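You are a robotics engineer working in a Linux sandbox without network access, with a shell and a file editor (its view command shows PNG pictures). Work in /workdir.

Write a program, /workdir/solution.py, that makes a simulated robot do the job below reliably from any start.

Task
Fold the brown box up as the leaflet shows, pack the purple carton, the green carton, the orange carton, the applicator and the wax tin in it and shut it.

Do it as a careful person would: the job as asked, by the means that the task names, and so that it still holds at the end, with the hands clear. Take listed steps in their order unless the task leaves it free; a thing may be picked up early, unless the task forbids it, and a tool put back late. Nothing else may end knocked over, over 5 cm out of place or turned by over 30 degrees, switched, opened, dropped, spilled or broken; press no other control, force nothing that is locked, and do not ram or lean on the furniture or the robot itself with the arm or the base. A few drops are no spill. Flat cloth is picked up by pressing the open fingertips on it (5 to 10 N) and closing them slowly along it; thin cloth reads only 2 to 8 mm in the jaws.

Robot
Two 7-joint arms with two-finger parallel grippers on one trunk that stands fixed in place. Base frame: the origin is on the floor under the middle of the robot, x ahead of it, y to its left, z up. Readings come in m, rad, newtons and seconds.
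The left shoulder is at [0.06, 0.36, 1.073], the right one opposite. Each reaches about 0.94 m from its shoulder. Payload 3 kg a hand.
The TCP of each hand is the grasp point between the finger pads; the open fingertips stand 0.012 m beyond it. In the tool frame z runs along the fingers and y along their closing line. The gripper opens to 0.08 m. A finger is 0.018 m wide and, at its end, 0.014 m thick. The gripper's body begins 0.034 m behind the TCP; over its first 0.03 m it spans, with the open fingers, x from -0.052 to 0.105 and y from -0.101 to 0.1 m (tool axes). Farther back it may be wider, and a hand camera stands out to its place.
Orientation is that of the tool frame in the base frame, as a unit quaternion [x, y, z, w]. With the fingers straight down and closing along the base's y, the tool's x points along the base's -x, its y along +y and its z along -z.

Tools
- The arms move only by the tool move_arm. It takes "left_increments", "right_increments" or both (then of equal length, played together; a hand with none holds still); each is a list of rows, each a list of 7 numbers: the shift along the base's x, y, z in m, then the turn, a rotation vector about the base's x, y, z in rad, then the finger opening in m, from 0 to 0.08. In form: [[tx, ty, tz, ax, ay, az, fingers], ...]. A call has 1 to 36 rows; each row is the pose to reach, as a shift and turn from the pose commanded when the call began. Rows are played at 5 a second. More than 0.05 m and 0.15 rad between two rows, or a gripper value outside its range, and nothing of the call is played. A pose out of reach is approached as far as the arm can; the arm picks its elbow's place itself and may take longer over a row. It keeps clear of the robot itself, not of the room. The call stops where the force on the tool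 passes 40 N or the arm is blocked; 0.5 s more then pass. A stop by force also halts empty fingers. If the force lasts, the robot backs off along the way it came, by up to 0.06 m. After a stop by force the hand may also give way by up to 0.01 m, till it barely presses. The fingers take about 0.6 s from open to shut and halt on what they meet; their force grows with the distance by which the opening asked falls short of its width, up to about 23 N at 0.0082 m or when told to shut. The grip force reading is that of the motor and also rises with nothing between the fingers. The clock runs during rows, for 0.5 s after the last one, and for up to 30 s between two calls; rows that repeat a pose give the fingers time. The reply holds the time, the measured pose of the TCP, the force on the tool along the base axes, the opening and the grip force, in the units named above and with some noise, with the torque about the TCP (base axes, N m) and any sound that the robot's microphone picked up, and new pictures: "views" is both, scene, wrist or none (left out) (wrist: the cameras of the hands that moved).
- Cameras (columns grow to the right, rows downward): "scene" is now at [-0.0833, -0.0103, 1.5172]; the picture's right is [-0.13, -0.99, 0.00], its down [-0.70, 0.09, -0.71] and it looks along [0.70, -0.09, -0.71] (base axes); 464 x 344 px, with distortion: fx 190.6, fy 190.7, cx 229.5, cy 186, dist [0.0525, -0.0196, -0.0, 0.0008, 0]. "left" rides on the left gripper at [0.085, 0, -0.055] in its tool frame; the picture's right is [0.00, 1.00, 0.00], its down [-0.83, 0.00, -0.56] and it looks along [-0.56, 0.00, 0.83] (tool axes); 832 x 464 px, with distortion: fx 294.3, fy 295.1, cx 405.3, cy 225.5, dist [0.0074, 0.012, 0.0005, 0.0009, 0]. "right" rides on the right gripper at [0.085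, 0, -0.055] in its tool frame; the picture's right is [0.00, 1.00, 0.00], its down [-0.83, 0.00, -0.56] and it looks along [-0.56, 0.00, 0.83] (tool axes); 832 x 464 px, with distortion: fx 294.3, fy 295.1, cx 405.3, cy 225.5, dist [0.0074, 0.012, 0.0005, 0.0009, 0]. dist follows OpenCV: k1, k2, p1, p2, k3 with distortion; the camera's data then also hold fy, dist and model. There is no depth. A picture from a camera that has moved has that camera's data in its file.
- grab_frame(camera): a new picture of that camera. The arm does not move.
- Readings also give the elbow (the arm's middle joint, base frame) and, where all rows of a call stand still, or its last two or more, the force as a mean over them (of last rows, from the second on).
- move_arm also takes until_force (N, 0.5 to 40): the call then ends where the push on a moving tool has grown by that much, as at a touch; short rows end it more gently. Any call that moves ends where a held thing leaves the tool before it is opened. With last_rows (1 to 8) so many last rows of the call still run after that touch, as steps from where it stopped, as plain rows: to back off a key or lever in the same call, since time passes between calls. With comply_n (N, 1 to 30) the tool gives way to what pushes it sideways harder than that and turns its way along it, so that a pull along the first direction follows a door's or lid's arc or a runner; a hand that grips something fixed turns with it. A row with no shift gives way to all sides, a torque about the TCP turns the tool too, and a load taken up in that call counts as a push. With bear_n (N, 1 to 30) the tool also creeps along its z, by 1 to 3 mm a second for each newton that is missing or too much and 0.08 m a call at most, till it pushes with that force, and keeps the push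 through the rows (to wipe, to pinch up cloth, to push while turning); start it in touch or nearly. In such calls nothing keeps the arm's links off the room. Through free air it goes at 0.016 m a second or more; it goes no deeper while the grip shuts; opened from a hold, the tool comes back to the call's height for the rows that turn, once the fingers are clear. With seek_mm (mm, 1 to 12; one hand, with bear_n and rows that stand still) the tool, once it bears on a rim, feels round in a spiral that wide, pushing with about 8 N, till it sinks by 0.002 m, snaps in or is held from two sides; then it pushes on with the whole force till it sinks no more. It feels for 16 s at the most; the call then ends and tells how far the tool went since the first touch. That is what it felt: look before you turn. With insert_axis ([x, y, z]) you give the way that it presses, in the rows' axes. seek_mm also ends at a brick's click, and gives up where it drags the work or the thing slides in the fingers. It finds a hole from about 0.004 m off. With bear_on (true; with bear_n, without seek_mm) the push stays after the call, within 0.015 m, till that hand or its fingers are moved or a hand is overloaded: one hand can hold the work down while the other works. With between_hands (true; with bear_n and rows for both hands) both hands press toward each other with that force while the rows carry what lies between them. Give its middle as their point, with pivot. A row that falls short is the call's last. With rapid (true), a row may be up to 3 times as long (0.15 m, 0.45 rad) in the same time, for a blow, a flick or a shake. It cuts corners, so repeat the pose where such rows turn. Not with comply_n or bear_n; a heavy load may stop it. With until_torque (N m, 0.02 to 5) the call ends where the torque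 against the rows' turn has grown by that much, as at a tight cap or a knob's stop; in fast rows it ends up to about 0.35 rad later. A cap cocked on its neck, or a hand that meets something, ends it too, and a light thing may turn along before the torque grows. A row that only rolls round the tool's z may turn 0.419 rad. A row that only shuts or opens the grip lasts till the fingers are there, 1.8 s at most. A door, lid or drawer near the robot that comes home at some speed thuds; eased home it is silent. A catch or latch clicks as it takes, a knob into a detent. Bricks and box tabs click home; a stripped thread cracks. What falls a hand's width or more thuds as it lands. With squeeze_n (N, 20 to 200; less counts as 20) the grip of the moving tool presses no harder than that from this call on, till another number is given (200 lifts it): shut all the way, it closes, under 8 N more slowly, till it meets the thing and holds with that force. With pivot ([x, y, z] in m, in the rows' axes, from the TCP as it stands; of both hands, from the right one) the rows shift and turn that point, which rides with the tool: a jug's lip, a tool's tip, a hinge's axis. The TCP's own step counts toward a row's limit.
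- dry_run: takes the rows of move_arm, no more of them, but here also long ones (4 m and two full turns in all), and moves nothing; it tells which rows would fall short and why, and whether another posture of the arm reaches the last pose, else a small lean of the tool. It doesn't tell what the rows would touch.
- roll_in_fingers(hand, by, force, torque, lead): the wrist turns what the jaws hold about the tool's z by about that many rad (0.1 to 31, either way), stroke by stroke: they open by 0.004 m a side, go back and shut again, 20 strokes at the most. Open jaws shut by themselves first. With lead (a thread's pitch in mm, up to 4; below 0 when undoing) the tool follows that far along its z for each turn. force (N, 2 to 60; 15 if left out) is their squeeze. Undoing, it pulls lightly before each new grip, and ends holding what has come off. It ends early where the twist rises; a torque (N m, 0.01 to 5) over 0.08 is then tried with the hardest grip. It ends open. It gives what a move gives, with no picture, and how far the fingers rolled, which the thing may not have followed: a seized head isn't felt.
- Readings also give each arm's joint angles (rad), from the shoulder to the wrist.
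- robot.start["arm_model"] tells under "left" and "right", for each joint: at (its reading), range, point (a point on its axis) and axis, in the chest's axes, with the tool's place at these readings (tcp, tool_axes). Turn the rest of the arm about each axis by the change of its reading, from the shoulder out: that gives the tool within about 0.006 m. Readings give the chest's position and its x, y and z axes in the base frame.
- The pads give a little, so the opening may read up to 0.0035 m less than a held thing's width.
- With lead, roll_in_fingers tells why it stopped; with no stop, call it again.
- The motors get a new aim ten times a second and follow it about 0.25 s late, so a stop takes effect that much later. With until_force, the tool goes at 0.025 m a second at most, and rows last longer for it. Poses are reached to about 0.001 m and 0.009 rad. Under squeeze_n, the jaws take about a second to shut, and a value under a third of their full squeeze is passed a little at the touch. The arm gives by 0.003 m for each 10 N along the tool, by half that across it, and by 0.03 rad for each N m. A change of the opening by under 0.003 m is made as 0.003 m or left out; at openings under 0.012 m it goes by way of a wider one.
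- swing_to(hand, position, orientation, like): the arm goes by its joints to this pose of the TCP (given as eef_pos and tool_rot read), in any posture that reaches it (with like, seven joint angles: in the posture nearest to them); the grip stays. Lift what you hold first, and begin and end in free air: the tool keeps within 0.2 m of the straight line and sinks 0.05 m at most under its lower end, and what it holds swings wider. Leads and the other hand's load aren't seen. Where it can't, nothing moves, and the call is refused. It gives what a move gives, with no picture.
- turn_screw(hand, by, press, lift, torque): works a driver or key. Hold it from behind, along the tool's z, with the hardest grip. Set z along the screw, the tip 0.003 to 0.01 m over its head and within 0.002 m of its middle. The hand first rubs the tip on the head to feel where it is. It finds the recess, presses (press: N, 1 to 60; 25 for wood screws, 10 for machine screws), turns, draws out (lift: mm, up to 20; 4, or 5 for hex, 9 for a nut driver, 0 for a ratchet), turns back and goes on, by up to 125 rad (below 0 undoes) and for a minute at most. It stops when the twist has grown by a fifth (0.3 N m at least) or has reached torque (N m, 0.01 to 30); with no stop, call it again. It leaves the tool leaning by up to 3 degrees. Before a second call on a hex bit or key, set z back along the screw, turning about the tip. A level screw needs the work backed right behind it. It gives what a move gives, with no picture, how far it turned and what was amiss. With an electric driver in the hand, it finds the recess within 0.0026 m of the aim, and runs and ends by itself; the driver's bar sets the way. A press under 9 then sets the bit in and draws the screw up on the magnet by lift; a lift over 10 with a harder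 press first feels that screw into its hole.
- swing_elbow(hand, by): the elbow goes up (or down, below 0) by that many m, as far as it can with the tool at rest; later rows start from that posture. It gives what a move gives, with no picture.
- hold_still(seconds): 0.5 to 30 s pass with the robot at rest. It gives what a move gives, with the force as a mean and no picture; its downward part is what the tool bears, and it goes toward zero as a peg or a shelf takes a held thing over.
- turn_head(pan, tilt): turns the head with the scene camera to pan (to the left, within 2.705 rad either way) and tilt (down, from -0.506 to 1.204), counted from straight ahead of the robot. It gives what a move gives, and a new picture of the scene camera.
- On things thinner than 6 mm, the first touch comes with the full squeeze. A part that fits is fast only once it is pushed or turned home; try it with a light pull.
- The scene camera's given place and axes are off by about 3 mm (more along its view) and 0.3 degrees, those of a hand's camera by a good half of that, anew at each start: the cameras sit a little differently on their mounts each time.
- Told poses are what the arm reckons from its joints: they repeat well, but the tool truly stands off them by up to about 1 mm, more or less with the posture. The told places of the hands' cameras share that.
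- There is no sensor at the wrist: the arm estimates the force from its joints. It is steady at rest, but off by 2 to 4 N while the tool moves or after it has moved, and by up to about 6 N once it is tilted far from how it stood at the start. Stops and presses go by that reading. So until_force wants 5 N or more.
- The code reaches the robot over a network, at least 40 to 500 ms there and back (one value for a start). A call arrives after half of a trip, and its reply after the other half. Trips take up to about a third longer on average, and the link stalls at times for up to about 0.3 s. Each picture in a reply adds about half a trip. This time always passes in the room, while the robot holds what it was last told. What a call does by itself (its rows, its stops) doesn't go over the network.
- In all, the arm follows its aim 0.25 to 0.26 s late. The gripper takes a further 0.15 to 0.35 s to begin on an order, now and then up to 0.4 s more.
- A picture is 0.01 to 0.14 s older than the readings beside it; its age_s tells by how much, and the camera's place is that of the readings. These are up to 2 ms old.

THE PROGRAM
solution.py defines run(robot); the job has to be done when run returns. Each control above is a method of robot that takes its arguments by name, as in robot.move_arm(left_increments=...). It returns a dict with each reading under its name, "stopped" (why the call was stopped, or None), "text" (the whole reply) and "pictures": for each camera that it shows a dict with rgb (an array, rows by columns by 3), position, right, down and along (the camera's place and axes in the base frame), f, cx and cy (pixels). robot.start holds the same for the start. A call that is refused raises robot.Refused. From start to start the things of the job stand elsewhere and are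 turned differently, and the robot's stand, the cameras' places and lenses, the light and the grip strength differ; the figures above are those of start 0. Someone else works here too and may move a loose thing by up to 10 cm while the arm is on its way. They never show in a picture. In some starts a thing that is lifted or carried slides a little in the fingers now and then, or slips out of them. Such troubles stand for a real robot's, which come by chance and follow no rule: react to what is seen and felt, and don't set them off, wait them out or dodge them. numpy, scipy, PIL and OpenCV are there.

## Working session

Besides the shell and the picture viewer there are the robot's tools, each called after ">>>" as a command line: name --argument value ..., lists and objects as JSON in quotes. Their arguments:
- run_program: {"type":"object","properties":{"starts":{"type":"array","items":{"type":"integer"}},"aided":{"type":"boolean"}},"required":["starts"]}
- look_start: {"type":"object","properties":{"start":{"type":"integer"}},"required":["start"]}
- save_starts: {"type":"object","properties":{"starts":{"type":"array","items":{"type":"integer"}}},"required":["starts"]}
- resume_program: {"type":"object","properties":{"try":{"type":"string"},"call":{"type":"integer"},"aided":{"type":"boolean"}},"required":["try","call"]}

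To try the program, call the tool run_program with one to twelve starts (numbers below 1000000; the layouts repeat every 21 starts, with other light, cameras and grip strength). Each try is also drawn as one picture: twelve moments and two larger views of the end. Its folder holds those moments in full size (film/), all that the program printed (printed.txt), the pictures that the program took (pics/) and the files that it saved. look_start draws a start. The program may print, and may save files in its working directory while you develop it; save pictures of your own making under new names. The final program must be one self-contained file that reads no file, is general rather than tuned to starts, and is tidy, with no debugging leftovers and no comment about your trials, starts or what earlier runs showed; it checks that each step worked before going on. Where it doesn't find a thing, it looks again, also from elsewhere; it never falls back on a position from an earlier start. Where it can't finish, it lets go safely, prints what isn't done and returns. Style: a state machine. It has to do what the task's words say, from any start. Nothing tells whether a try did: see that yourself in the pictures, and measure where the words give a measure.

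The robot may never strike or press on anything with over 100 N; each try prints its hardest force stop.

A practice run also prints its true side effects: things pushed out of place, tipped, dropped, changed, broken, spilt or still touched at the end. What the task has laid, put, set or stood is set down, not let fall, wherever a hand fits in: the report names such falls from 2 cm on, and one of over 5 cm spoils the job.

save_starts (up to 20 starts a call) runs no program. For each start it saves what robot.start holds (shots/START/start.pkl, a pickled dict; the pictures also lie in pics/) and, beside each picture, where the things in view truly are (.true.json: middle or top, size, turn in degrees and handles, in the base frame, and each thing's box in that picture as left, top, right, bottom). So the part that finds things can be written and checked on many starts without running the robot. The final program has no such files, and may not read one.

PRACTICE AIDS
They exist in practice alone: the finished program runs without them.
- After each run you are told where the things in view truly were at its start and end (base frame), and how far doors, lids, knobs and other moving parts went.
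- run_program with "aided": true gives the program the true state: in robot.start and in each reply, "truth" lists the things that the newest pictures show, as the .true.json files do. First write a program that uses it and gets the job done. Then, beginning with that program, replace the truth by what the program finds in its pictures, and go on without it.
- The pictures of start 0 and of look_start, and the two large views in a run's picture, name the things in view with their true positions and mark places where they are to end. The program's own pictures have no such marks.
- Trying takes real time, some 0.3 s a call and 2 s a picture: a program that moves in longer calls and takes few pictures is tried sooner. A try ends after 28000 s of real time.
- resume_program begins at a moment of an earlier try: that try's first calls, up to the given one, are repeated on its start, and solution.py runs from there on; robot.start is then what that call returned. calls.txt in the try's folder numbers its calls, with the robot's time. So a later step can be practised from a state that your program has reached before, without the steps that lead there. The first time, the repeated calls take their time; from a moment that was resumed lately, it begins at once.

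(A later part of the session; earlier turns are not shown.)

```bash
cd /workdir; ls; wc -l dev/*.py
```

```text
dev
pics
runs
shots
solution.py
start0
tmp
  123 dev/base0.py
  198 dev/base1.py
  167 dev/base2.py
   10 dev/c.py
    9 dev/exp.py
   52 dev/fold1.py
   80 dev/fold2.py
  118 dev/fold3.py
  186 dev/fold4.py
   28 dev/kin.py
   22 dev/m.py
   89 dev/steps.py
   20 dev/viz.py
 1102 total
```

```bash
cd /workdir; cat dev/base2.py
```

```text
import math
import numpy as np
from scipy.spatial.transform import Rotation as Rot
np.set_printoptions(precision=4, suppress=True, linewidth=160)
HANDS = ('left', 'right')
TIP = 0.012
UP = np.array([0, 0, 1.0])
TABLE = 0.74
D = math.radians
SHOULDER = {'left': np.array([0.06, 0.36, 1.073]), 'right': np.array([0.06, -0.36, 1.073])}
def sind(a): return math.sin(D(a))
def cosd(a): return math.cos(D(a))
def atand(y, x): return math.degrees(math.atan2(y, x))
def wrap(a): return (a + math.pi) % (2 * math.pi) - math.pi
def unit(v):
    v = np.asarray(v, float); return v / np.linalg.norm(v)
def R_axes(z, x=None, y=None):
    z = unit(z)
    if x is not None:
        y = unit(np.cross(z, x)); x = np.cross(y, z)
    else:
        x = unit(np.cross(y, z)); y = np.cross(z, x)
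    return Rot.from_matrix(np.column_stack([x, y, z]))
def stretch(h, tip, R):
    z = R.apply([0, 0, 1]); d = tip - 0.219 * z - SHOULDER[h]
    a = d @ z
    return math.hypot(a, np.linalg.norm(d - a * z) - 0.088)
def extra(rep):
    t = rep['text'].split('head pan')[1].split('\n', 1)
    return t[1][:300] if len(t) > 1 else ''
def yaw_of(h, R):
    """hand's turn about the vertical, unwrapped to the wrist's range"""
    x = R.apply([-1, 0, 0]); z = R.apply([0, 0, 1])
    ax = np.cross(z, -UP); s = np.linalg.norm(ax)
    if s > 1e-6: x = Rot.from_rotvec(ax / s * math.atan2(s, -z[2])).apply(x)
    a = math.atan2(x[1], x[0]); mid = -1.45 if h == 'left' else 1.3
    return mid + wrap(a - mid)

class Arms:
    def __init__(self, robot):
        self.r = robot
        self.last = robot.start
        self.pose = {}
        self.open = {h: float(np.clip(robot.start[h + '_opening'], 0, 0.08)) for h in HANDS}
        for h in HANDS: self.sync(h)
    def meas(self, h):
        return np.array(self.last[h + '_eef_pos']), Rot.from_quat(self.last[h + '_tool_rot'])
    def tip(self, h):
        p, R = self.meas(h); return p + R.apply([0, 0, TIP])
    def aim(self, h):
        p, R = self.pose[h]; return p + R.apply([0, 0, TIP]), R
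    def force(self, h): return np.array(self.last[h + '_force'])
    def gap(self, h): return 1000 * self.last[h + '_opening']
    def grip(self, h): return self.last[h + '_gripper_force']
    def sync(self, h): self.pose[h] = self.meas(h)
    def dense(self, h, way, step, turn=0.13):
        t0, R0 = self.aim(h); g = self.open[h]
        out = []
        for w in way:
            t, R = np.array(w[0], float), w[1]
            if len(w) > 2 and w[2] is not None: g = w[2]
            if stretch(h, t, R) > 0.712: print('  far', h, t, round(stretch(h, t, R), 3))
            y0, y1 = yaw_of(h, R0), yaw_of(h, R)
            L0, L1 = R0 * Rot.from_euler('z', y0), R * Rot.from_euler('z', y1)
            rv = (L1 * L0.inv()).as_rotvec()
            n = max(1, int(math.ceil(max(np.linalg.norm(t - t0) / step, (np.linalg.norm(rv) + abs(y1 - y0)) / turn) - 1e-6)))
            for i in range(1, n + 1):
                Ri = Rot.from_rotvec(rv * i / n) * L0 * Rot.from_euler('z', -(y0 + (y1 - y0) * i / n))
                out.append((t0 + (t - t0) * i / n - Ri.apply([0, 0, TIP]), Ri, g))
            t0, R0 = t, R
        return out
    def play(self, ways, step=0.04, views='none', **kw):
        P = {h: self.dense(h, w, step) for h, w in ways.items()}
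        n = max(len(d) for d in P.values())
        for h in P: P[h] += [P[h][-1]] * (n - len(P[h]))
        k = 0
        while k < n:
            m = k + 1
            while m < min(n, k + 36) and all((P[h][m][1] * self.pose[h][1].inv()).magnitude() < 2.8 for h in P): m += 1
            args = {}
            for h, d in P.items():
                p0, R0 = self.pose[h]
                args[h + '_increments'] = [[float(v) for v in (*(p - p0), *(R * R0.inv()).as_rotvec(), g)] for p, R, g in d[k:m]]
            rep = self.last = self.r.move_arm(**args, views=views if m == n else 'none', **kw)
            ok = not rep['stopped']
            if not ok and 'held thing' in rep['stopped']:
                print('  (', rep['stopped'][11:200], ')')
                for h, d in P.items(): self.sync(h)
                k = min(n - 1, k + int(rep['stopped'].split()[3].strip(':')) - 1); continue
            for h, d in P.items():
                p, R, g = d[m - 1]
                self.pose[h] = (p, R); self.open[h] = g
                if rep['stopped'] or 'bear_n' in kw: self.sync(h)
                else:
                    pm, Rm = self.meas(h)
                    e = np.linalg.norm(p - pm); a = (R * Rm.inv()).magnitude()
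                    if e > 0.005 + 0.0007 * np.linalg.norm(self.force(h)) or a > 0.08:
                        print('  short', h, round(e, 4), round(a, 3), extra(rep)); self.sync(h); ok = False
            if not ok:
                if rep['stopped'] and 'as much as was asked' not in rep['stopped']: print('  STOP', rep['stopped'][:70])
                return False
            k = m
        return True
    def go(self, h, tip, R, g=None, **kw):
        return self.play({h: [(tip, R, g)]}, **kw)
    def shift(self, h, d, g=None, **kw):
        t, R = self.aim(h)
        return self.go(h, t + np.array(d), R, g, **kw)
    def rel(self, h, rows, views='none', **kw):
        self.last = self.r.move_arm(**{h + '_increments': [[float(v) for v in r] for r in rows]}, views=views, **kw); self.sync(h); self.open[h] = rows[-1][6]
        if self.last['stopped'] and 'as was asked' not in self.last['stopped']: print('  STOP', self.last['stopped'][:70])
        return not self.last['stopped']
    def over(self, h, tip, R, z=0.88):
        """waypoints up, across and down"""
        t, R0 = self.aim(h); z = max(z, tip[2])
        way = [([t[0], t[1], z], R0)] if t[2] < z - 0.005 else []
        return way + [([tip[0], tip[1], max(z, tip[2])], R), (tip, R)]
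    def travel(self, h, tip, R, g=None, z=0.88, **kw):
        self.sync(h)
        way = self.over(h, tip, R, z)
        way[-2] = (*way[-2], g)
        return self.play({h: way}, **kw)

class Frame:
    def __init__(self, c, yaw):
        self.o = np.array([c[0], c[1], TABLE]); self.R = Rot.from_euler('z', yaw); self.yaw = yaw
    def p(self, x, y, z): return self.o + self.R.apply([x / 1000, y / 1000, z / 1000])
    def v(self, x, y, z): return self.R.apply([x, y, z])
    def inv(self, p): return (self.R.inv().apply(np.array(p) - self.o) * 1000).round(1)
class Hinge:
    def __init__(self, B, o, u, xdir):
        self.o = B.p(*o); self.u = B.v(*u); self.xdir = B.v(*xdir)
    def p(self, a, b): return self.o + (self.u * a + UP * b) / 1000
    def R(self, psi): return R_axes(sind(psi) * self.u - cosd(psi) * UP, x=self.xdir)
    def inv(self, p): return np.array([(p - self.o) @ self.u, (p - self.o) @ UP]) * 1000

SHORT = {'right side': 'RS', 'left side': 'LS', 'right front ear': 'RFE', 'right back ear': 'RBE', 'left front ear': 'LFE', 'left back ear': 'LBE', 'front wall': 'FW', 'wall top': 'WT', 'inner wall': 'IW', 'back wall': 'BW', 'lid': 'LID', 'lid flap': 'FL', 'right lid wing': 'RW', 'left lid wing': 'LW'}
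import collections
ANG = collections.defaultdict(float)
THINGS = {}
def truth(rep, tag=None, only=None):
    T = {t['name']: t for t in rep.get('truth', [])}
    THINGS.update(T)
    now = {SHORT[n[10:]]: t['now'] for n, t in sorted(T.items()) if n[10:] in SHORT}
    ANG.update(now)
    b = T.get('brown box')
    if tag is not None:
        print(tag, ' '.join(f'{k}={v:.0f}' for k, v in now.items() if (abs(v) > 1.5 if only is None else k in only.split())), (*b['centre'][:2], b['yaw'], b['tilt']) if b else None, f"t={rep.get('time_s', 0):.0f}")
    return T
def frame_of(T):
    b = T['brown box']
    return Frame(b['centre'], math.radians(b['yaw']))

class Job:
    def __init__(self, robot):
        self.r = robot; self.A = Arms(robot)
        T = truth(robot.start)
        self.B = frame_of(T) if 'brown box' in T else None
    def see(self, tag=None, only=None, cam='scene'):
        rep = self.r.grab_frame(camera=cam)
        T = truth(rep, tag, only)
        if 'brown box' in T: self.B = frame_of(T)
        return T
    def seen(self, tag=None, only=None):
        T = truth(self.A.last, tag, only)
        if 'brown box' in T: self.B = frame_of(T)
        return T
```

```bash
cd /workdir; cat dev/fold4.py
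```

```text
HINGES = {'RS': ((101.5, 0, 0), (1, 0, 0), (0, 1, 0), 53), 'LS': ((-101.5, 0, 0), (-1, 0, 0), (0, 1, 0), 53),
          'RW': ((97, 255, 0), (1, 0, 0), (0, 1, 0), 45), 'LW': ((-97, 255, 0), (-1, 0, 0), (0, 1, 0), 45),
          'FL': ((0, 317, 0), (0, 1, 0), (1, 0, 0), 45), 'IW': ((0, -144.5, 0), (0, -1, 0), (1, 0, 0), 58.5)}
def angle(part):
    return ANG['IW'] + ANG['WT'] if part == 'IW' else ANG[part]
def foot(H, d, psi, g, z=3):
    """pose with the inner finger standing d inside the crease"""
    k = g / 2 + 9
    return H.p(-d + k * cosd(psi), z + k * sind(psi)), H.R(psi)
def rows_from(ref, poses):
    t0, R0 = ref; p0 = t0 - R0.apply([0, 0, TIP])
    return [[*(t - R.apply([0, 0, TIP]) - p0), *(R * R0.inv()).as_rotvec(), g / 1000] for t, R, g in poses]
def edge_en(L, d, th, psi):
    a = d + L * cosd(th) + 1.5 * sind(th); b = L * sind(th) - 1.5 * cosd(th) - 1.5
    return a * cosd(psi) + b * sind(psi), -a * sind(psi) + b * cosd(psi)
def jaw(L, d, th, psi):
    if th < 90 + psi: return edge_en(L, d, th, psi)[0] - 9
    return (d * sind(th) + 1.5 + 1.5 * cosd(th)) / sind(th - psi) - 9
def max_roll(g):
    w = 103 - g / 2 - 9
    return math.degrees(math.acos(4 / math.hypot(46, w)) - math.atan2(w, 46))
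def roll_of(A, h, H):
    return math.degrees(math.asin(A.meas(h)[1].apply([0, 0, 1]) @ H.u))
def state(J, h, H, table=0):
    A = J.A; p = roll_of(A, h, H); t = H.inv(A.tip(h)); g = A.gap(h); f = A.force(h)
    return f'psi {p:.1f} a {t[0] - (g / 2 + 9) * cosd(p):.1f} zB {t[1] + g / 2 * sind(p) - table:.1f} F {f @ H.u:.0f},{f[2]:.0f} g {g:.1f} gf {A.grip(h):.0f}'
def seat(J, H, L, h, n, dz=0.0, push=1.0, d=26):
    """inner finger pressing the sheet, outer finger on the table against the panel's edge"""
    A = J.A; g = L + d - 9; psi = -math.degrees(3.9 / (g + 9))
    A.travel(h, *foot(H, d - 5, psi, g, 10), g / 1000, z=J.zt)
    A.go(h, *foot(H, d - 5, psi, g, 0), step=0.001, until_force=5)
    table = H.inv(A.tip(h))[1] + (g / 2 + 9) * sind(roll_of(A, h, H))
    A.shift(h, -H.u * 0.007 + UP * 0.0006, step=0.002)
    ahead = H.u[0]
    m = 7
    poses = []
    for i in range(1, m + 2):
        s = min(1, i / m)
        poses.append((*foot(H, s * push, psi + s * (0.6 + n * 0.07 - 0.5 * ahead), g, 3 - (1.2 + 0.45 * n) * s), g))
    rows = rows_from(foot(H, 0, psi, g), poses)
    for i, r in enumerate(rows): r[0] -= 0.0001 * n * min(1, (i + 1) / m)
    if not A.rel(h, rows): return None
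    for i in range(3):
        p = roll_of(A, h, H); zb = H.inv(A.tip(h))[1] + g / 2 * sind(p) - table - dz
        if J.verbose: print('    seat', state(J, h, H, table))
        lack = n - A.force(h)[2]
        if abs(zb) < 0.2 and abs(lack) < 4: break
        turn = -math.degrees(zb / (g + 9))
        if not A.rel(h, rows_from(foot(H, 0, p, g), [(*foot(H, 0, p + turn * s, g, 3 - 0.4 * lack * s), g) for s in (0.33, 0.67, 1)])): return None
    return table
def squeeze(J, H, h, psi, first=4.6, want=5.5):
    """closes on the edge in steps till the jaws carry a load"""
    A = J.A; e = H.u * cosd(psi) + UP * sind(psi); ga = A.open[h] * 1000
    for i in range(3):
        ga -= first if i == 0 else 3.1
        if not A.rel(h, [[*(-e * 0.0005), 0, 0, 0, ga / 1000]] * 3): return None
        if A.grip(h) > want: break
    return ga
def leave(J, H, h):
    A = J.A; A.sync(h)
    up = min(0.011, 0.003 + 0.0004 * max(A.force(h)[2], 0))
    z = A.tip(h)[2] + 0.003
    for i in range(3):
        if A.rel(h, [[0, 0, v, 0, 0, 0, A.open[h]] for v in (up / 2, up)]) or A.tip(h)[2] > z: break
    t, R = A.aim(h); e = R.apply([0, 1, 0]); e *= np.sign(e @ H.u); g0 = A.gap(h) / 1000
    way = [(t + e * (g - g0) / 2, R, g) for g in np.linspace(g0, 0.08, 2 + int((0.08 - g0) / 0.01))[1:]]
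    t = way[-1][0] - R.apply([0, 0, 0.03])
    if not A.play({h: way + [(t, R), (t + UP * 0.05, H.R(0))]}, views='wrist'):
        A.play({h: [(*way[-1][:2], 0.08), (t, R), (t + UP * 0.05, H.R(0))]}, views='wrist')
    A.sync(h)
def lift1(J, H, L, part, h='right'):
    A = J.A; d = 9
    if seat(J, H, L, h, 19, 0.1, d=d) is not None:
        ga = squeeze(J, H, h, 0, 4.8, 6)
        if ga is not None:
            g = A.gap(h)
            A.rel(h, rows_from(foot(H, 0, 0, g), [(*foot(H, p / 20 * d / 26, p, g - min(3, p / 10) * d / 26), ga) for p in np.linspace(1.25, max_roll(g) + 3.5, 14)]), views='wrist')
            truth(A.last); print(f'  l1 {part} th {angle(part):.0f}', state(J, h, H))
    leave(J, H, h)
def stand(J, H, d, psi, h, n):
    """inner finger of the open hand pressing the sheet d inside the crease"""
    A = J.A
    t, R = foot(H, d - 4, psi, 80, 4.8)
    back = -R.apply([0, 0, 1])
    A.sync(h)
    A.play({h: A.over(h, t + back * 0.035, R, J.zt) + [(t + back * 0.006, R, 0.08)]})
    A.sync(h)
    A.play({h: [(t, R), foot(H, d + 1.5, psi, 80, 4.8)]}, step=0.002)
    z = H.inv(A.tip(h))[1] - 49 * sind(roll_of(A, h, H))
    m = 8; poses = []
    for i in range(1, m + 2):
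        s = min(1, i / m)
        poses.append((*foot(H, s, psi + s * (n * 0.07 - 0.5 * H.u[0]), 80, z - (z - 3 + 0.45 * n) * s), 80))
    rows = rows_from(foot(H, 0, psi, 80, z), poses)
    for i, r in enumerate(rows): r[0] -= 0.0001 * n * min(1, (i + 1) / m)
    if not A.rel(h, rows): return False
    for i in range(2):
        lack = n - A.force(h)[2]
        if J.verbose: print('    stand', state(J, h, H))
        if abs(lack) < 3: break
        if not A.rel(h, [[0, 0, -0.0004 * lack * s, 0, 0, 0, 0.08] for s in (0.33, 0.67, 1)]): return False
    return True
def plan_pass(L, s, top, free=False):
    for psi0 in np.arange(-20 if free else -1 if s < 9 else 0.5, 26):
        d = 89 / cosd(psi0) - (L * cosd(s) + 1.5 * sind(s)) - (L * sind(s) - 3) * math.tan(D(psi0))
        n0 = edge_en(L, d, s, psi0)[1]
        if n0 < 23: break
    ga = 76.9 if free else 74 if s < 9 else 75.4 if s < 22 else 76.9
    rows = [(psi0, 79, ga)] * 3; th = s; psi = psi0; g = 80
    while psi + 2.5 < max_roll(g) - 1 and th < top:
        psi += 2.5
        while edge_en(L, d, th, psi)[1] < n0 and th < 90 + psi: th += 0.25
        g = jaw(L, d, th, psi)
        if g - 3 <= ga - 3.05: ga = g - 3
        rows.append((psi, g - 1, ga))
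    if n0 > 18:
        while th < min(top, 90 + psi + 14) and g > 17:
            g -= 3.05; psi = min(psi, max_roll(g - 2))
            while jaw(L, d, th, psi) > g and th < top: th += 0.25
            rows.append((psi, g - 1, g - 3))
        r = (g + 9) * sind(psi) / sind(th)
        while th < top:
            th = min(top, th + 5)
            a, b = d + r * cosd(th) + 1.5 * sind(th), r * sind(th) - 1.5 * cosd(th) - 1.5
            psi = atand(b, a); ga = rows[-1][2]; g = math.hypot(a, b) - 9
            rows.append((psi, g, g - 2 if g - 2 <= ga - 3.05 else ga))
    return d, psi0, n0, th, rows
def lift2(J, H, L, s, top, part, h='right', n=20, free=False):
    A = J.A
    d, psi0, n0, th, rows = plan_pass(L, s, top, free)
    if stand(J, H, d, psi0, h, n):
        ref = foot(H, 0, psi0, 80); ok = True
        while rows and ok:
            poses = [(*foot(H, 0, p, ge), ga) for p, ge, ga in rows[:36]]; rows = rows[36:]
            ok = A.rel(h, rows_from(ref, poses), views='none' if rows else 'wrist'); ref = poses[-1][:2]
        truth(A.last); print(f'  l2 {part} d={d:.0f} n={n0:.0f} plan {th:.0f} th {angle(part):.0f}', state(J, h, H))
    leave(J, H, h)
def raise_panel(J, part, want, top=145, h='right', free=False):
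    for i in range(7):
        o, u, x, L = HINGES[part]; H = Hinge(J.B, o, u, x); s = angle(part)
        if s >= want: return True
        if s < 3.8 and not free: lift1(J, H, L, part, h)
        else: lift2(J, H, L, s, top, part, h, free=free)
        J.seen('rel', part + (' WT FW' if part == 'IW' else ''))
    raise RuntimeError('panel not raised')
def carry(J, G, wall='RS', h='right'):
    """slides the box by one of its raised walls"""
    A, B = J.A, J.B; s = angle(wall); o, u, x, L = HINGES[wall]
    def pose(F, r):
        H = Hinge(F, o, u, x); return H.p(r * cosd(s), 1.5 + r * sind(s)), H.R(s - 90)
    A.sync(h)
    A.play({h: A.over(h, *pose(B, 75), J.zt) + [(*pose(B, 70), 0.03), pose(B, 33)]}, step=0.015)
    A.shift(h, [0, 0, 0], 0.0)
    A.go(h, *pose(G, 33), step=0.012)
    A.shift(h, [0, 0, 0], 0.03)
    t, R = pose(G, 80)
    A.play({h: [(t, R), (t + UP * 0.05, R, 0.08)]}, step=0.02, views='wrist'); J.seen('carry')
def flatten(J, part, top, h='right', r=40, n=18, split=1):
    """the outer fingertip pushes a standing panel over and down while the inner finger holds the sheet"""
    A = J.A; o, u, x, L = HINGES[part]; H = Hinge(J.B, o, u, x); s = angle(part)
    for psi0 in np.arange(24, 0, -1.0):
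        d = 89 / cosd(psi0) - (L * cosd(s) + 1.5 * sind(s)) - (L * sind(s) - 3) * math.tan(D(psi0))
        if edge_en(L, d, s, psi0)[1] > 20: break
    rows = []; g = 80; psi = psi0; th = s
    while th < 90 + psi:
        g -= 3.05; psi = min(psi + 2, max_roll(g - 2) - 1)
        while jaw(L, d, th, psi) > g and th < top: th += 0.25
        rows.append((psi, g - 1, g - 2))
    r = (g + 9) * sind(psi) / sind(th); ga = rows[-1][2]; k = len(rows)
    while th < top:
        th = min(top, th + 4)
        a, b = d + r * cosd(th) + 1.5 * sind(th), r * sind(th) - 1.5 * cosd(th) - 1.5
        psi = atand(b, a); g = math.hypot(a, b) - 9
        if g - 2 <= ga - 3.05: ga = g - 2
        rows.append((psi, g, ga))
    print(f'  flatten d={d:.0f} psi0={psi0} r={r:.0f} rows {k}/{len(rows)}')
    if stand(J, H, d, psi0, h, n):
        ref = foot(H, 0, psi0, 80)
        cuts = [0] + [len(rows) - 2 * i for i in range(split - 1, 0, -1)] + [len(rows)]
        for a, b in zip(cuts, cuts[1:]):
            poses = [(*foot(H, 0, p, ge), ga) for p, ge, ga in rows[a:b]]
            ok = A.rel(h, rows_from(ref, poses), views='wrist'); ref = poses[-1][:2]
            truth(A.last); print(f'  fl {part} th {angle(part):.0f} ears {ANG["RFE"]:.0f} {ANG["LFE"]:.0f}', state(J, h, H))
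            if not ok: break
    leave(J, H, h); J.seen('rel', part + ' RFE RBE LFE LBE')
```

```bash
cd /workdir; cat dev/steps.py dev/exp.py; cat dev/b.sh
```

```text
def hold(J, h, X, Y, cam, g=70, n=20, pitch=0):
    """presses the sheet on the table with both fingertips, and keeps pressing"""
    A, B = J.A, J.B; c = B.v(*cam, 0); R = R_axes(-UP * cosd(pitch) - c * sind(pitch), x=c); z = 3 + 8 * sind(pitch)
    A.travel(h, B.p(X, Y, z + 9), R, g / 1000, z=0.86)
    A.sync(h)
    A.go(h, B.p(X, Y, z + 1.5), R, step=0.003)
    depth = 1.5 + 0.42 * n
    A.rel(h, [[-0.0001 * n * s, 0, -depth * s / 1000, 0, 0, 0, g / 1000] for s in np.linspace(0.125, 1, 8)])
    f = A.force(h)[2]
    ok = A.rel(h, [[0, 0, 0, 0, 0, 0, g / 1000]] * 3, bear_n=n, bear_on=True)
    print('  hold', h, round(f), A.force(h).round(0), J.B.inv(A.tip(h)))
    return ok
def unhold(J, h, z=0.1):
    A = J.A; g = A.open[h]
    A.rel(h, [[0, 0, v, 0, 0, 0, g] for v in [0.005, 0.012] + list(np.arange(0.04, z + 0.001, 0.04))])
def sweep_ear(J, h, sx, sy, top=148, cam=1):
    """the outer finger folds the ear while the inner one keeps the side wall from tipping"""
    A, B = J.A, J.B; side = angle('RS' if sx > 0 else 'LS')
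    def pose(centre, turn, z=16):
        return B.p(sx * centre[0], sy * centre[1], z), R_axes(-UP, x=B.v(cam * cosd(turn), -cam * sx * sy * sind(turn), 0))
    def backed(turn, x):
        return pose(np.array([x, 38]) + 47 * np.array([sind(turn), cosd(turn)]), turn)
    def at(phi, gap=0.0):
        e = np.array([-sind(phi), cosd(phi)]); m = np.array([-cosd(phi), -sind(phi)])
        x = 101.5 + 20 * cosd(side + 6 * cosd(phi))
        p = np.array([x, 88.5]) + 42 * e - (9 * abs(m[0]) + 7 * abs(m[1]) + 1.5 + gap) * m
        return pose(p - [0, 47], 0)
    if not A.travel(h, *backed(42, 85), 0.08, z=0.85): return False
    way = [backed(t, 85 + 8 * min(1, (42 - t) / 25)) for t in np.linspace(42, -8, 14)]
    ok = A.play({h: way + [at(p) for p in np.linspace(52, top, 13)]}, views='wrist'); J.seen(f"  ear {A.force('left').round()}", 'RS LS RFE LFE RBE LBE')
    t, R = at(0.6 * (top - 14) - 8, 4)
    A.play({h: [at(p) for p in np.linspace(top - 15, 0.6 * (top - 14) - 8, 4)] + [(t, R), (t + UP * 0.09, R)]}, views='wrist'); J.seen('ear', 'RS LS RFE LFE RBE LBE')
    return ok
def park(J, h):
    s = 1 if h == 'left' else -1
    J.A.travel(h, np.array([0.52, 0.22 if s > 0 else -0.5, 0.98]), R_axes(-UP, x=[0, s, 0]), z=0.9)
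def ears(J):
    park(J, 'right')
    hold(J, 'left', 65, -155, (1, 0), 66, 18)
    if not (sweep_ear(J, 'right', 1, 1, 125) and sweep_ear(J, 'right', -1, 1, 125) and sweep_ear(J, 'right', -1, -1, cam=-1)): return False
    unhold(J, 'left')
    hold(J, 'right', 0, 170, (0, 1), 80, 18)
    return sweep_ear(J, 'left', 1, -1)

FRONT = 'FW WT IW RS LS RFE LFE'
def tab():
    f, w, i = ANG['FW'], ANG['WT'], ANG['IW']
    return 'tab %.1f %.1f' % (53 * -cosd(f) - 7 * cosd(f + w) - 54.5 * cosd(f + w + i) - 91.5, 1.5 + 53 * sind(f) + 7 * sind(f + w) + 54.5 * sind(f + w + i))
def pull_front(J, h='left', X=0, top=80):
    A, B = J.A, J.B; H = Hinge(B, (X, -91.5, 0), (0, -1, 0), (1, 0, 0)); a0 = angle('IW') + ANG['FW']
    def at(th, a, s=39):
        return H.p(53 * cosd(th) + s * cosd(a), 1.5 + 53 * sind(th) + s * sind(a)), H.R(a - 90)
    A.sync(h)
    A.play({h: A.over(h, *at(0, a0, 85), 0.88) + [(*at(0, a0, 80), 0.04), at(0, a0)]}, step=0.02)
    A.shift(h, [0, 0, 0], 0.0); print('  gap', A.gap(h))
    a1 = 100
    A.play({h: [at(t, a0 + (a1 - a0) * min(1, t / 50)) for t in np.linspace(0, top, 20)[1:]]}, views='wrist'); J.seen(f'  pull {A.force(h).round()}', FRONT)
    A.play({h: [at(t, a1 - (top - t) * 0.4) for t in np.linspace(top, 42, 5)[1:]]})
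    a = a1 - (top - 42) * 0.4
    A.play({h: [(*at(42, a), 0.04), at(42, a), at(42, a), at(42, a, 85)]}, views='wrist'); J.seen('pull', FRONT)
def roll_front(J, h='left', X=0):
    A, B = J.A, J.B; H = Hinge(B, (X, -91.5, 0), (0, -1, 0), (1, 0, 0)); th0 = ANG['FW']; a0 = angle('IW') + th0
    def pose(u, z, psi, g):
        """inner finger's inner tip corner at u, z"""
        return H.p(u + g / 2 * cosd(psi), z + g / 2 * sind(psi)), H.R(psi), g / 1000
    def push(th, a, psi, g, r=34):
        p = np.array([53 * cosd(th) + r * cosd(a) + 1.5 * sind(a), 1.5 + 53 * sind(th) + r * sind(a) - 1.5 * cosd(a)])
        p += 14 * np.array([cosd(psi), sind(psi)]) * np.clip((190 + psi - a) / 20, 0, 1)
        return pose(*p, psi, g)
    t, R, g = push(th0, a0, -22, 50); t = t + H.u * 0.012
    A.travel(h, t, R, g, z=0.89)
    segs = [[push(th0 + (85 - th0) * s, a0 + (125 - a0) * s, -22 - 20 * s, 50) for s in np.linspace(0, 1, 8)],
            [push(86, 140, -42, 56), push(88, 155, -42, 52), pose(-34, 62, -40, 48)],
            [pose(-36, 54, -36, 46)], [pose(-35, 46, -28, 41)], [pose(-31, 36, -15, 34)],
            [pose(-25, 29, -5, 27), pose(-19, 25, 0, 21)], [pose(-15, 22, 0, 17), pose(-12, 20, 0, 13)], [pose(-9, 20, 0, 9), pose(-8, 20, 0, 0)]]
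    for i, seg in enumerate(segs):
        if i == 6: unhold(J, 'right')
        ok = A.play({h: seg}, step=0.005, views='wrist'); truth(A.last); J.seen(f'  roll {A.force(h).round()} g {A.gap(h):.1f} gf {A.grip(h):.0f} {tab()} {extra(A.last)}', FRONT)
        if not ok: return
    A.shift(h, [0, 0, 0], 0.04); A.shift(h, [0, 0, 0], views='wrist'); J.seen('roll', FRONT)
def hold_ears(J, h='right', n=16):
    """the palm bears on the back ears, which keeps the sides upright and the box still"""
    A, B = J.A, J.B; R = R_axes(-UP, x=B.v(0, 1, 0))
    A.travel(h, B.p(0, 117, 18), R, 0.03, z=0.87)
    A.sync(h)
    A.go(h, B.p(0, 117, 0), R, step=0.002, views='wrist'); J.seen(f'  palm {A.force(h).round()} {J.B.inv(A.tip(h))}', 'RS LS RBE LBE')
    ok = A.rel(h, [[0, 0, 0, 0, 0, 0, 0.03]] * 5, bear_n=n, bear_on=True, views='wrist'); J.seen(f'  palm {A.force(h).round()} {J.B.inv(A.tip(h))}', 'RS LS RBE LBE')
    return ok

def run(robot):
    J = Job(robot); A = J.A; J.zt = 0.87; J.verbose = False
    J.see('start'); park(J, 'left')
    raise_panel(J, 'FL', 60, 140)
    flatten(J, 'FL', 178)
    raise_panel(J, 'RW', 40, 95, free=True)
    raise_panel(J, 'LW', 40, 95)
    J.see('end')
#!/bin/bash
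cd /workdir; cat dev/base2.py dev/fold4.py dev/steps.py dev/exp.py > solution.py 2>/dev/null; python3 -c "import ast;ast.parse(open('solution.py').read())"
```

>>> resume_program --try "052_start0" --call 187 --aided true

```text
start 0: the program ran to its end; ended at 627 s after 64 calls; force stops 0; side effects: none; picture: runs/053_start0/film.png
truly, at the start (base frame, m): brown box middle [0.702, -0.223, 0.741], turned 176.0 degrees; purple carton middle [0.873, 0.088, 0.757], turned 68.0 degrees; brown box inside top [0.702, -0.224, 0.743], turned 176.0 degrees; green carton middle [0.813, 0.113, 0.753], turned 68.0 degrees; orange carton middle [0.753, 0.137, 0.754], turned 68.0 degrees; applicator middle [0.699, 0.16, 0.755], turned 68.0 degrees; wax tin middle [0.639, 0.184, 0.754], turned 68.0 degrees; brown box right side middle [0.574, -0.214, 0.741], turned to 0.0 degrees (shut 90.0, open 0.0); brown box right front ear middle [0.583, -0.096, 0.741], turned to -0.0 degrees (shut 90.0, open 0.0); brown box right back ear middle [0.566, -0.331, 0.741], turned to 0.0 degrees (shut 90.0, open 0.0); brown box front wall middle [0.711, -0.105, 0.741], turned to -0.0 degrees (shut 90.0, open 0.0); brown box back wall middle [0.694, -0.341, 0.741], turned to -0.0 degrees (shut 90.0, open 0.0); blue goods tray middle [0.757, 0.136, 0.744], turned 68.0 degrees; brown box wall top middle [0.713, -0.075, 0.741], turned to -0.0 degrees (shut 90.0, open 0.0); brown box right lid wing middle [0.568, -0.448, 0.741], turned to 0.0 degrees (shut 90.0, open 0.0); brown box inner wall middle [0.715, -0.046, 0.741], turned to -0.0 degrees (shut 90.0, open 0.0)
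truly, at the end (base frame, m): brown box middle [0.639, -0.188, 0.742], turned -178.0 degrees; purple carton middle [0.873, 0.088, 0.757], turned 68.0 degrees; brown box inside top [0.639, -0.19, 0.743], turned -178.0 degrees; green carton middle [0.813, 0.113, 0.753], turned 68.0 degrees; orange carton middle [0.753, 0.137, 0.754], turned 68.0 degrees; applicator middle [0.699, 0.16, 0.755], turned 68.0 degrees; wax tin middle [0.639, 0.184, 0.754], turned 68.0 degrees; brown box left lid wing middle [0.758, -0.418, 0.759], turned to 55.4 degrees (shut 90.0, open 0.0); brown box lid flap middle [0.653, -0.503, 0.764], turned to 96.9 degrees (shut 90.0, open 0.0); brown box lid middle [0.649, -0.419, 0.741], turned to 0.0 degrees (shut 90.0, open 0.0); brown box left back ear middle [0.722, -0.29, 0.768], turned to 55.0 degrees (shut 90.0, open 0.0); brown box back wall middle [0.644, -0.306, 0.742], turned to -0.0 degrees (shut 90.0, open 0.0); brown box right lid wing middle [0.54, -0.427, 0.758], turned to 53.0 degrees (shut 90.0, open 0.0); brown box right back ear middle [0.563, -0.301, 0.768], turned to 44.0 degrees (shut 90.0, open 0.0); brown box left side middle [0.741, -0.184, 0.768], turned to 88.8 degrees (shut 90.0, open 0.0); box leaflet middle [1.016, -0.321, 0.873], turned -90.0 degrees
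truly, parts that move: brown box right side turns from 90 (shut) to 0 (open) degrees: 0 at the start, 0 to 90.4 on the way, 90.3 at the end; brown box right front ear turns from 90 (shut) to 0 (open) degrees: -0 at the start, -0 to -0 on the way, -0 at the end; brown box right back ear turns from 90 (shut) to 0 (open) degrees: 0 at the start, 0 to 44 on the way, 44 at the end; brown box front wall turns from 90 (shut) to 0 (open) degrees: -0 at the start, -0 to 90.4 on the way, 89.5 at the end; brown box back wall turns from 90 (shut) to 0 (open) degrees: -0 at the start, -3 to 0.5 on the way, -0 at the end; brown box wall top turns from 90 (shut) to 0 (open) degrees: -0 at the start, -0 to 82.7 on the way, 82.7 at the end; brown box right lid wing turns from 90 (shut) to 0 (open) degrees: 0 at the start, 0 to 104.4 on the way, 53 at the end; brown box inner wall turns from 90 (shut) to 0 (open) degrees: -0 at the start, -0 to 108.1 on the way, 96.4 at the end
start FW=90 IW=96 LBE=55 LS=89 RBE=44 RS=90 WT=83 (0.634, -0.207, -180.0, 0) t=0
  l1 FL th 40 psi 30.6 a -11.1 zB 29.6 F 2,20 g 41.6 gf 3
rel FL=15 (0.634, -0.202, 180.0, 0) t=489
  l2 FL d=45 n=8 plan 78 th 76 psi 31.5 a -44.1 zB 39.1 F 5,20 g 58.3 gf 0
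rel FL=37 (0.634, -0.192, 180.0, 0) t=503
  l2 FL d=52 n=22 plan 140 th 141 psi 25.2 a -51.4 zB 18.8 F 4,23 g 27.0 gf 0
rel FL=74 (0.634, -0.168, 180.0, 0) t=519
  flatten d=68 psi0=14.0 r=34 rows 10/25
  fl FL th 172 ears 0 0 psi 4.0 a -68.6 zB 7.4 F 6,25 g 24.6 gf 3
rel LBE=55 FL=97 RBE=44 (0.633, -0.201, 179.0, 0) t=536
  l2 RW d=47 n=23 plan 100 th 20 psi 25.1 a -43.6 zB 24.0 F 8,20 g 39.4 gf 0
rel RW=20 (0.645, -0.198, -178.0, 0) t=555
  l2 RW d=48 n=22 plan 98 th 104 psi 24.4 a -48.4 zB 25.5 F 3,18 g 44.8 gf 0
rel RW=53 (0.656, -0.191, -173.0, 0) t=570
  l1 LW th 5 psi 30.3 a -12.8 zB 27.7 F -2,18 g 38.6 gf 0
rel LW=5 (0.651, -0.191, -174.0, 0) t=591
  l2 LW d=44 n=3 plan 70 th 32 psi 32.2 a -47.0 zB 41.3 F -1,18 g 61.0 gf 0
rel LW=32 (0.648, -0.191, -175.0, 0) t=611
  l2 LW d=50 n=20 plan 100 th 107 psi 25.9 a -50.4 zB 26.2 F 3,20 g 44.0 gf 0
rel LW=55 (0.639, -0.188, -178.0, 0) t=626
end LBE=55 LW=55 LS=89 FL=97 RBE=44 RW=53 (0.639, -0.188, -178.0, 0) t=0
```

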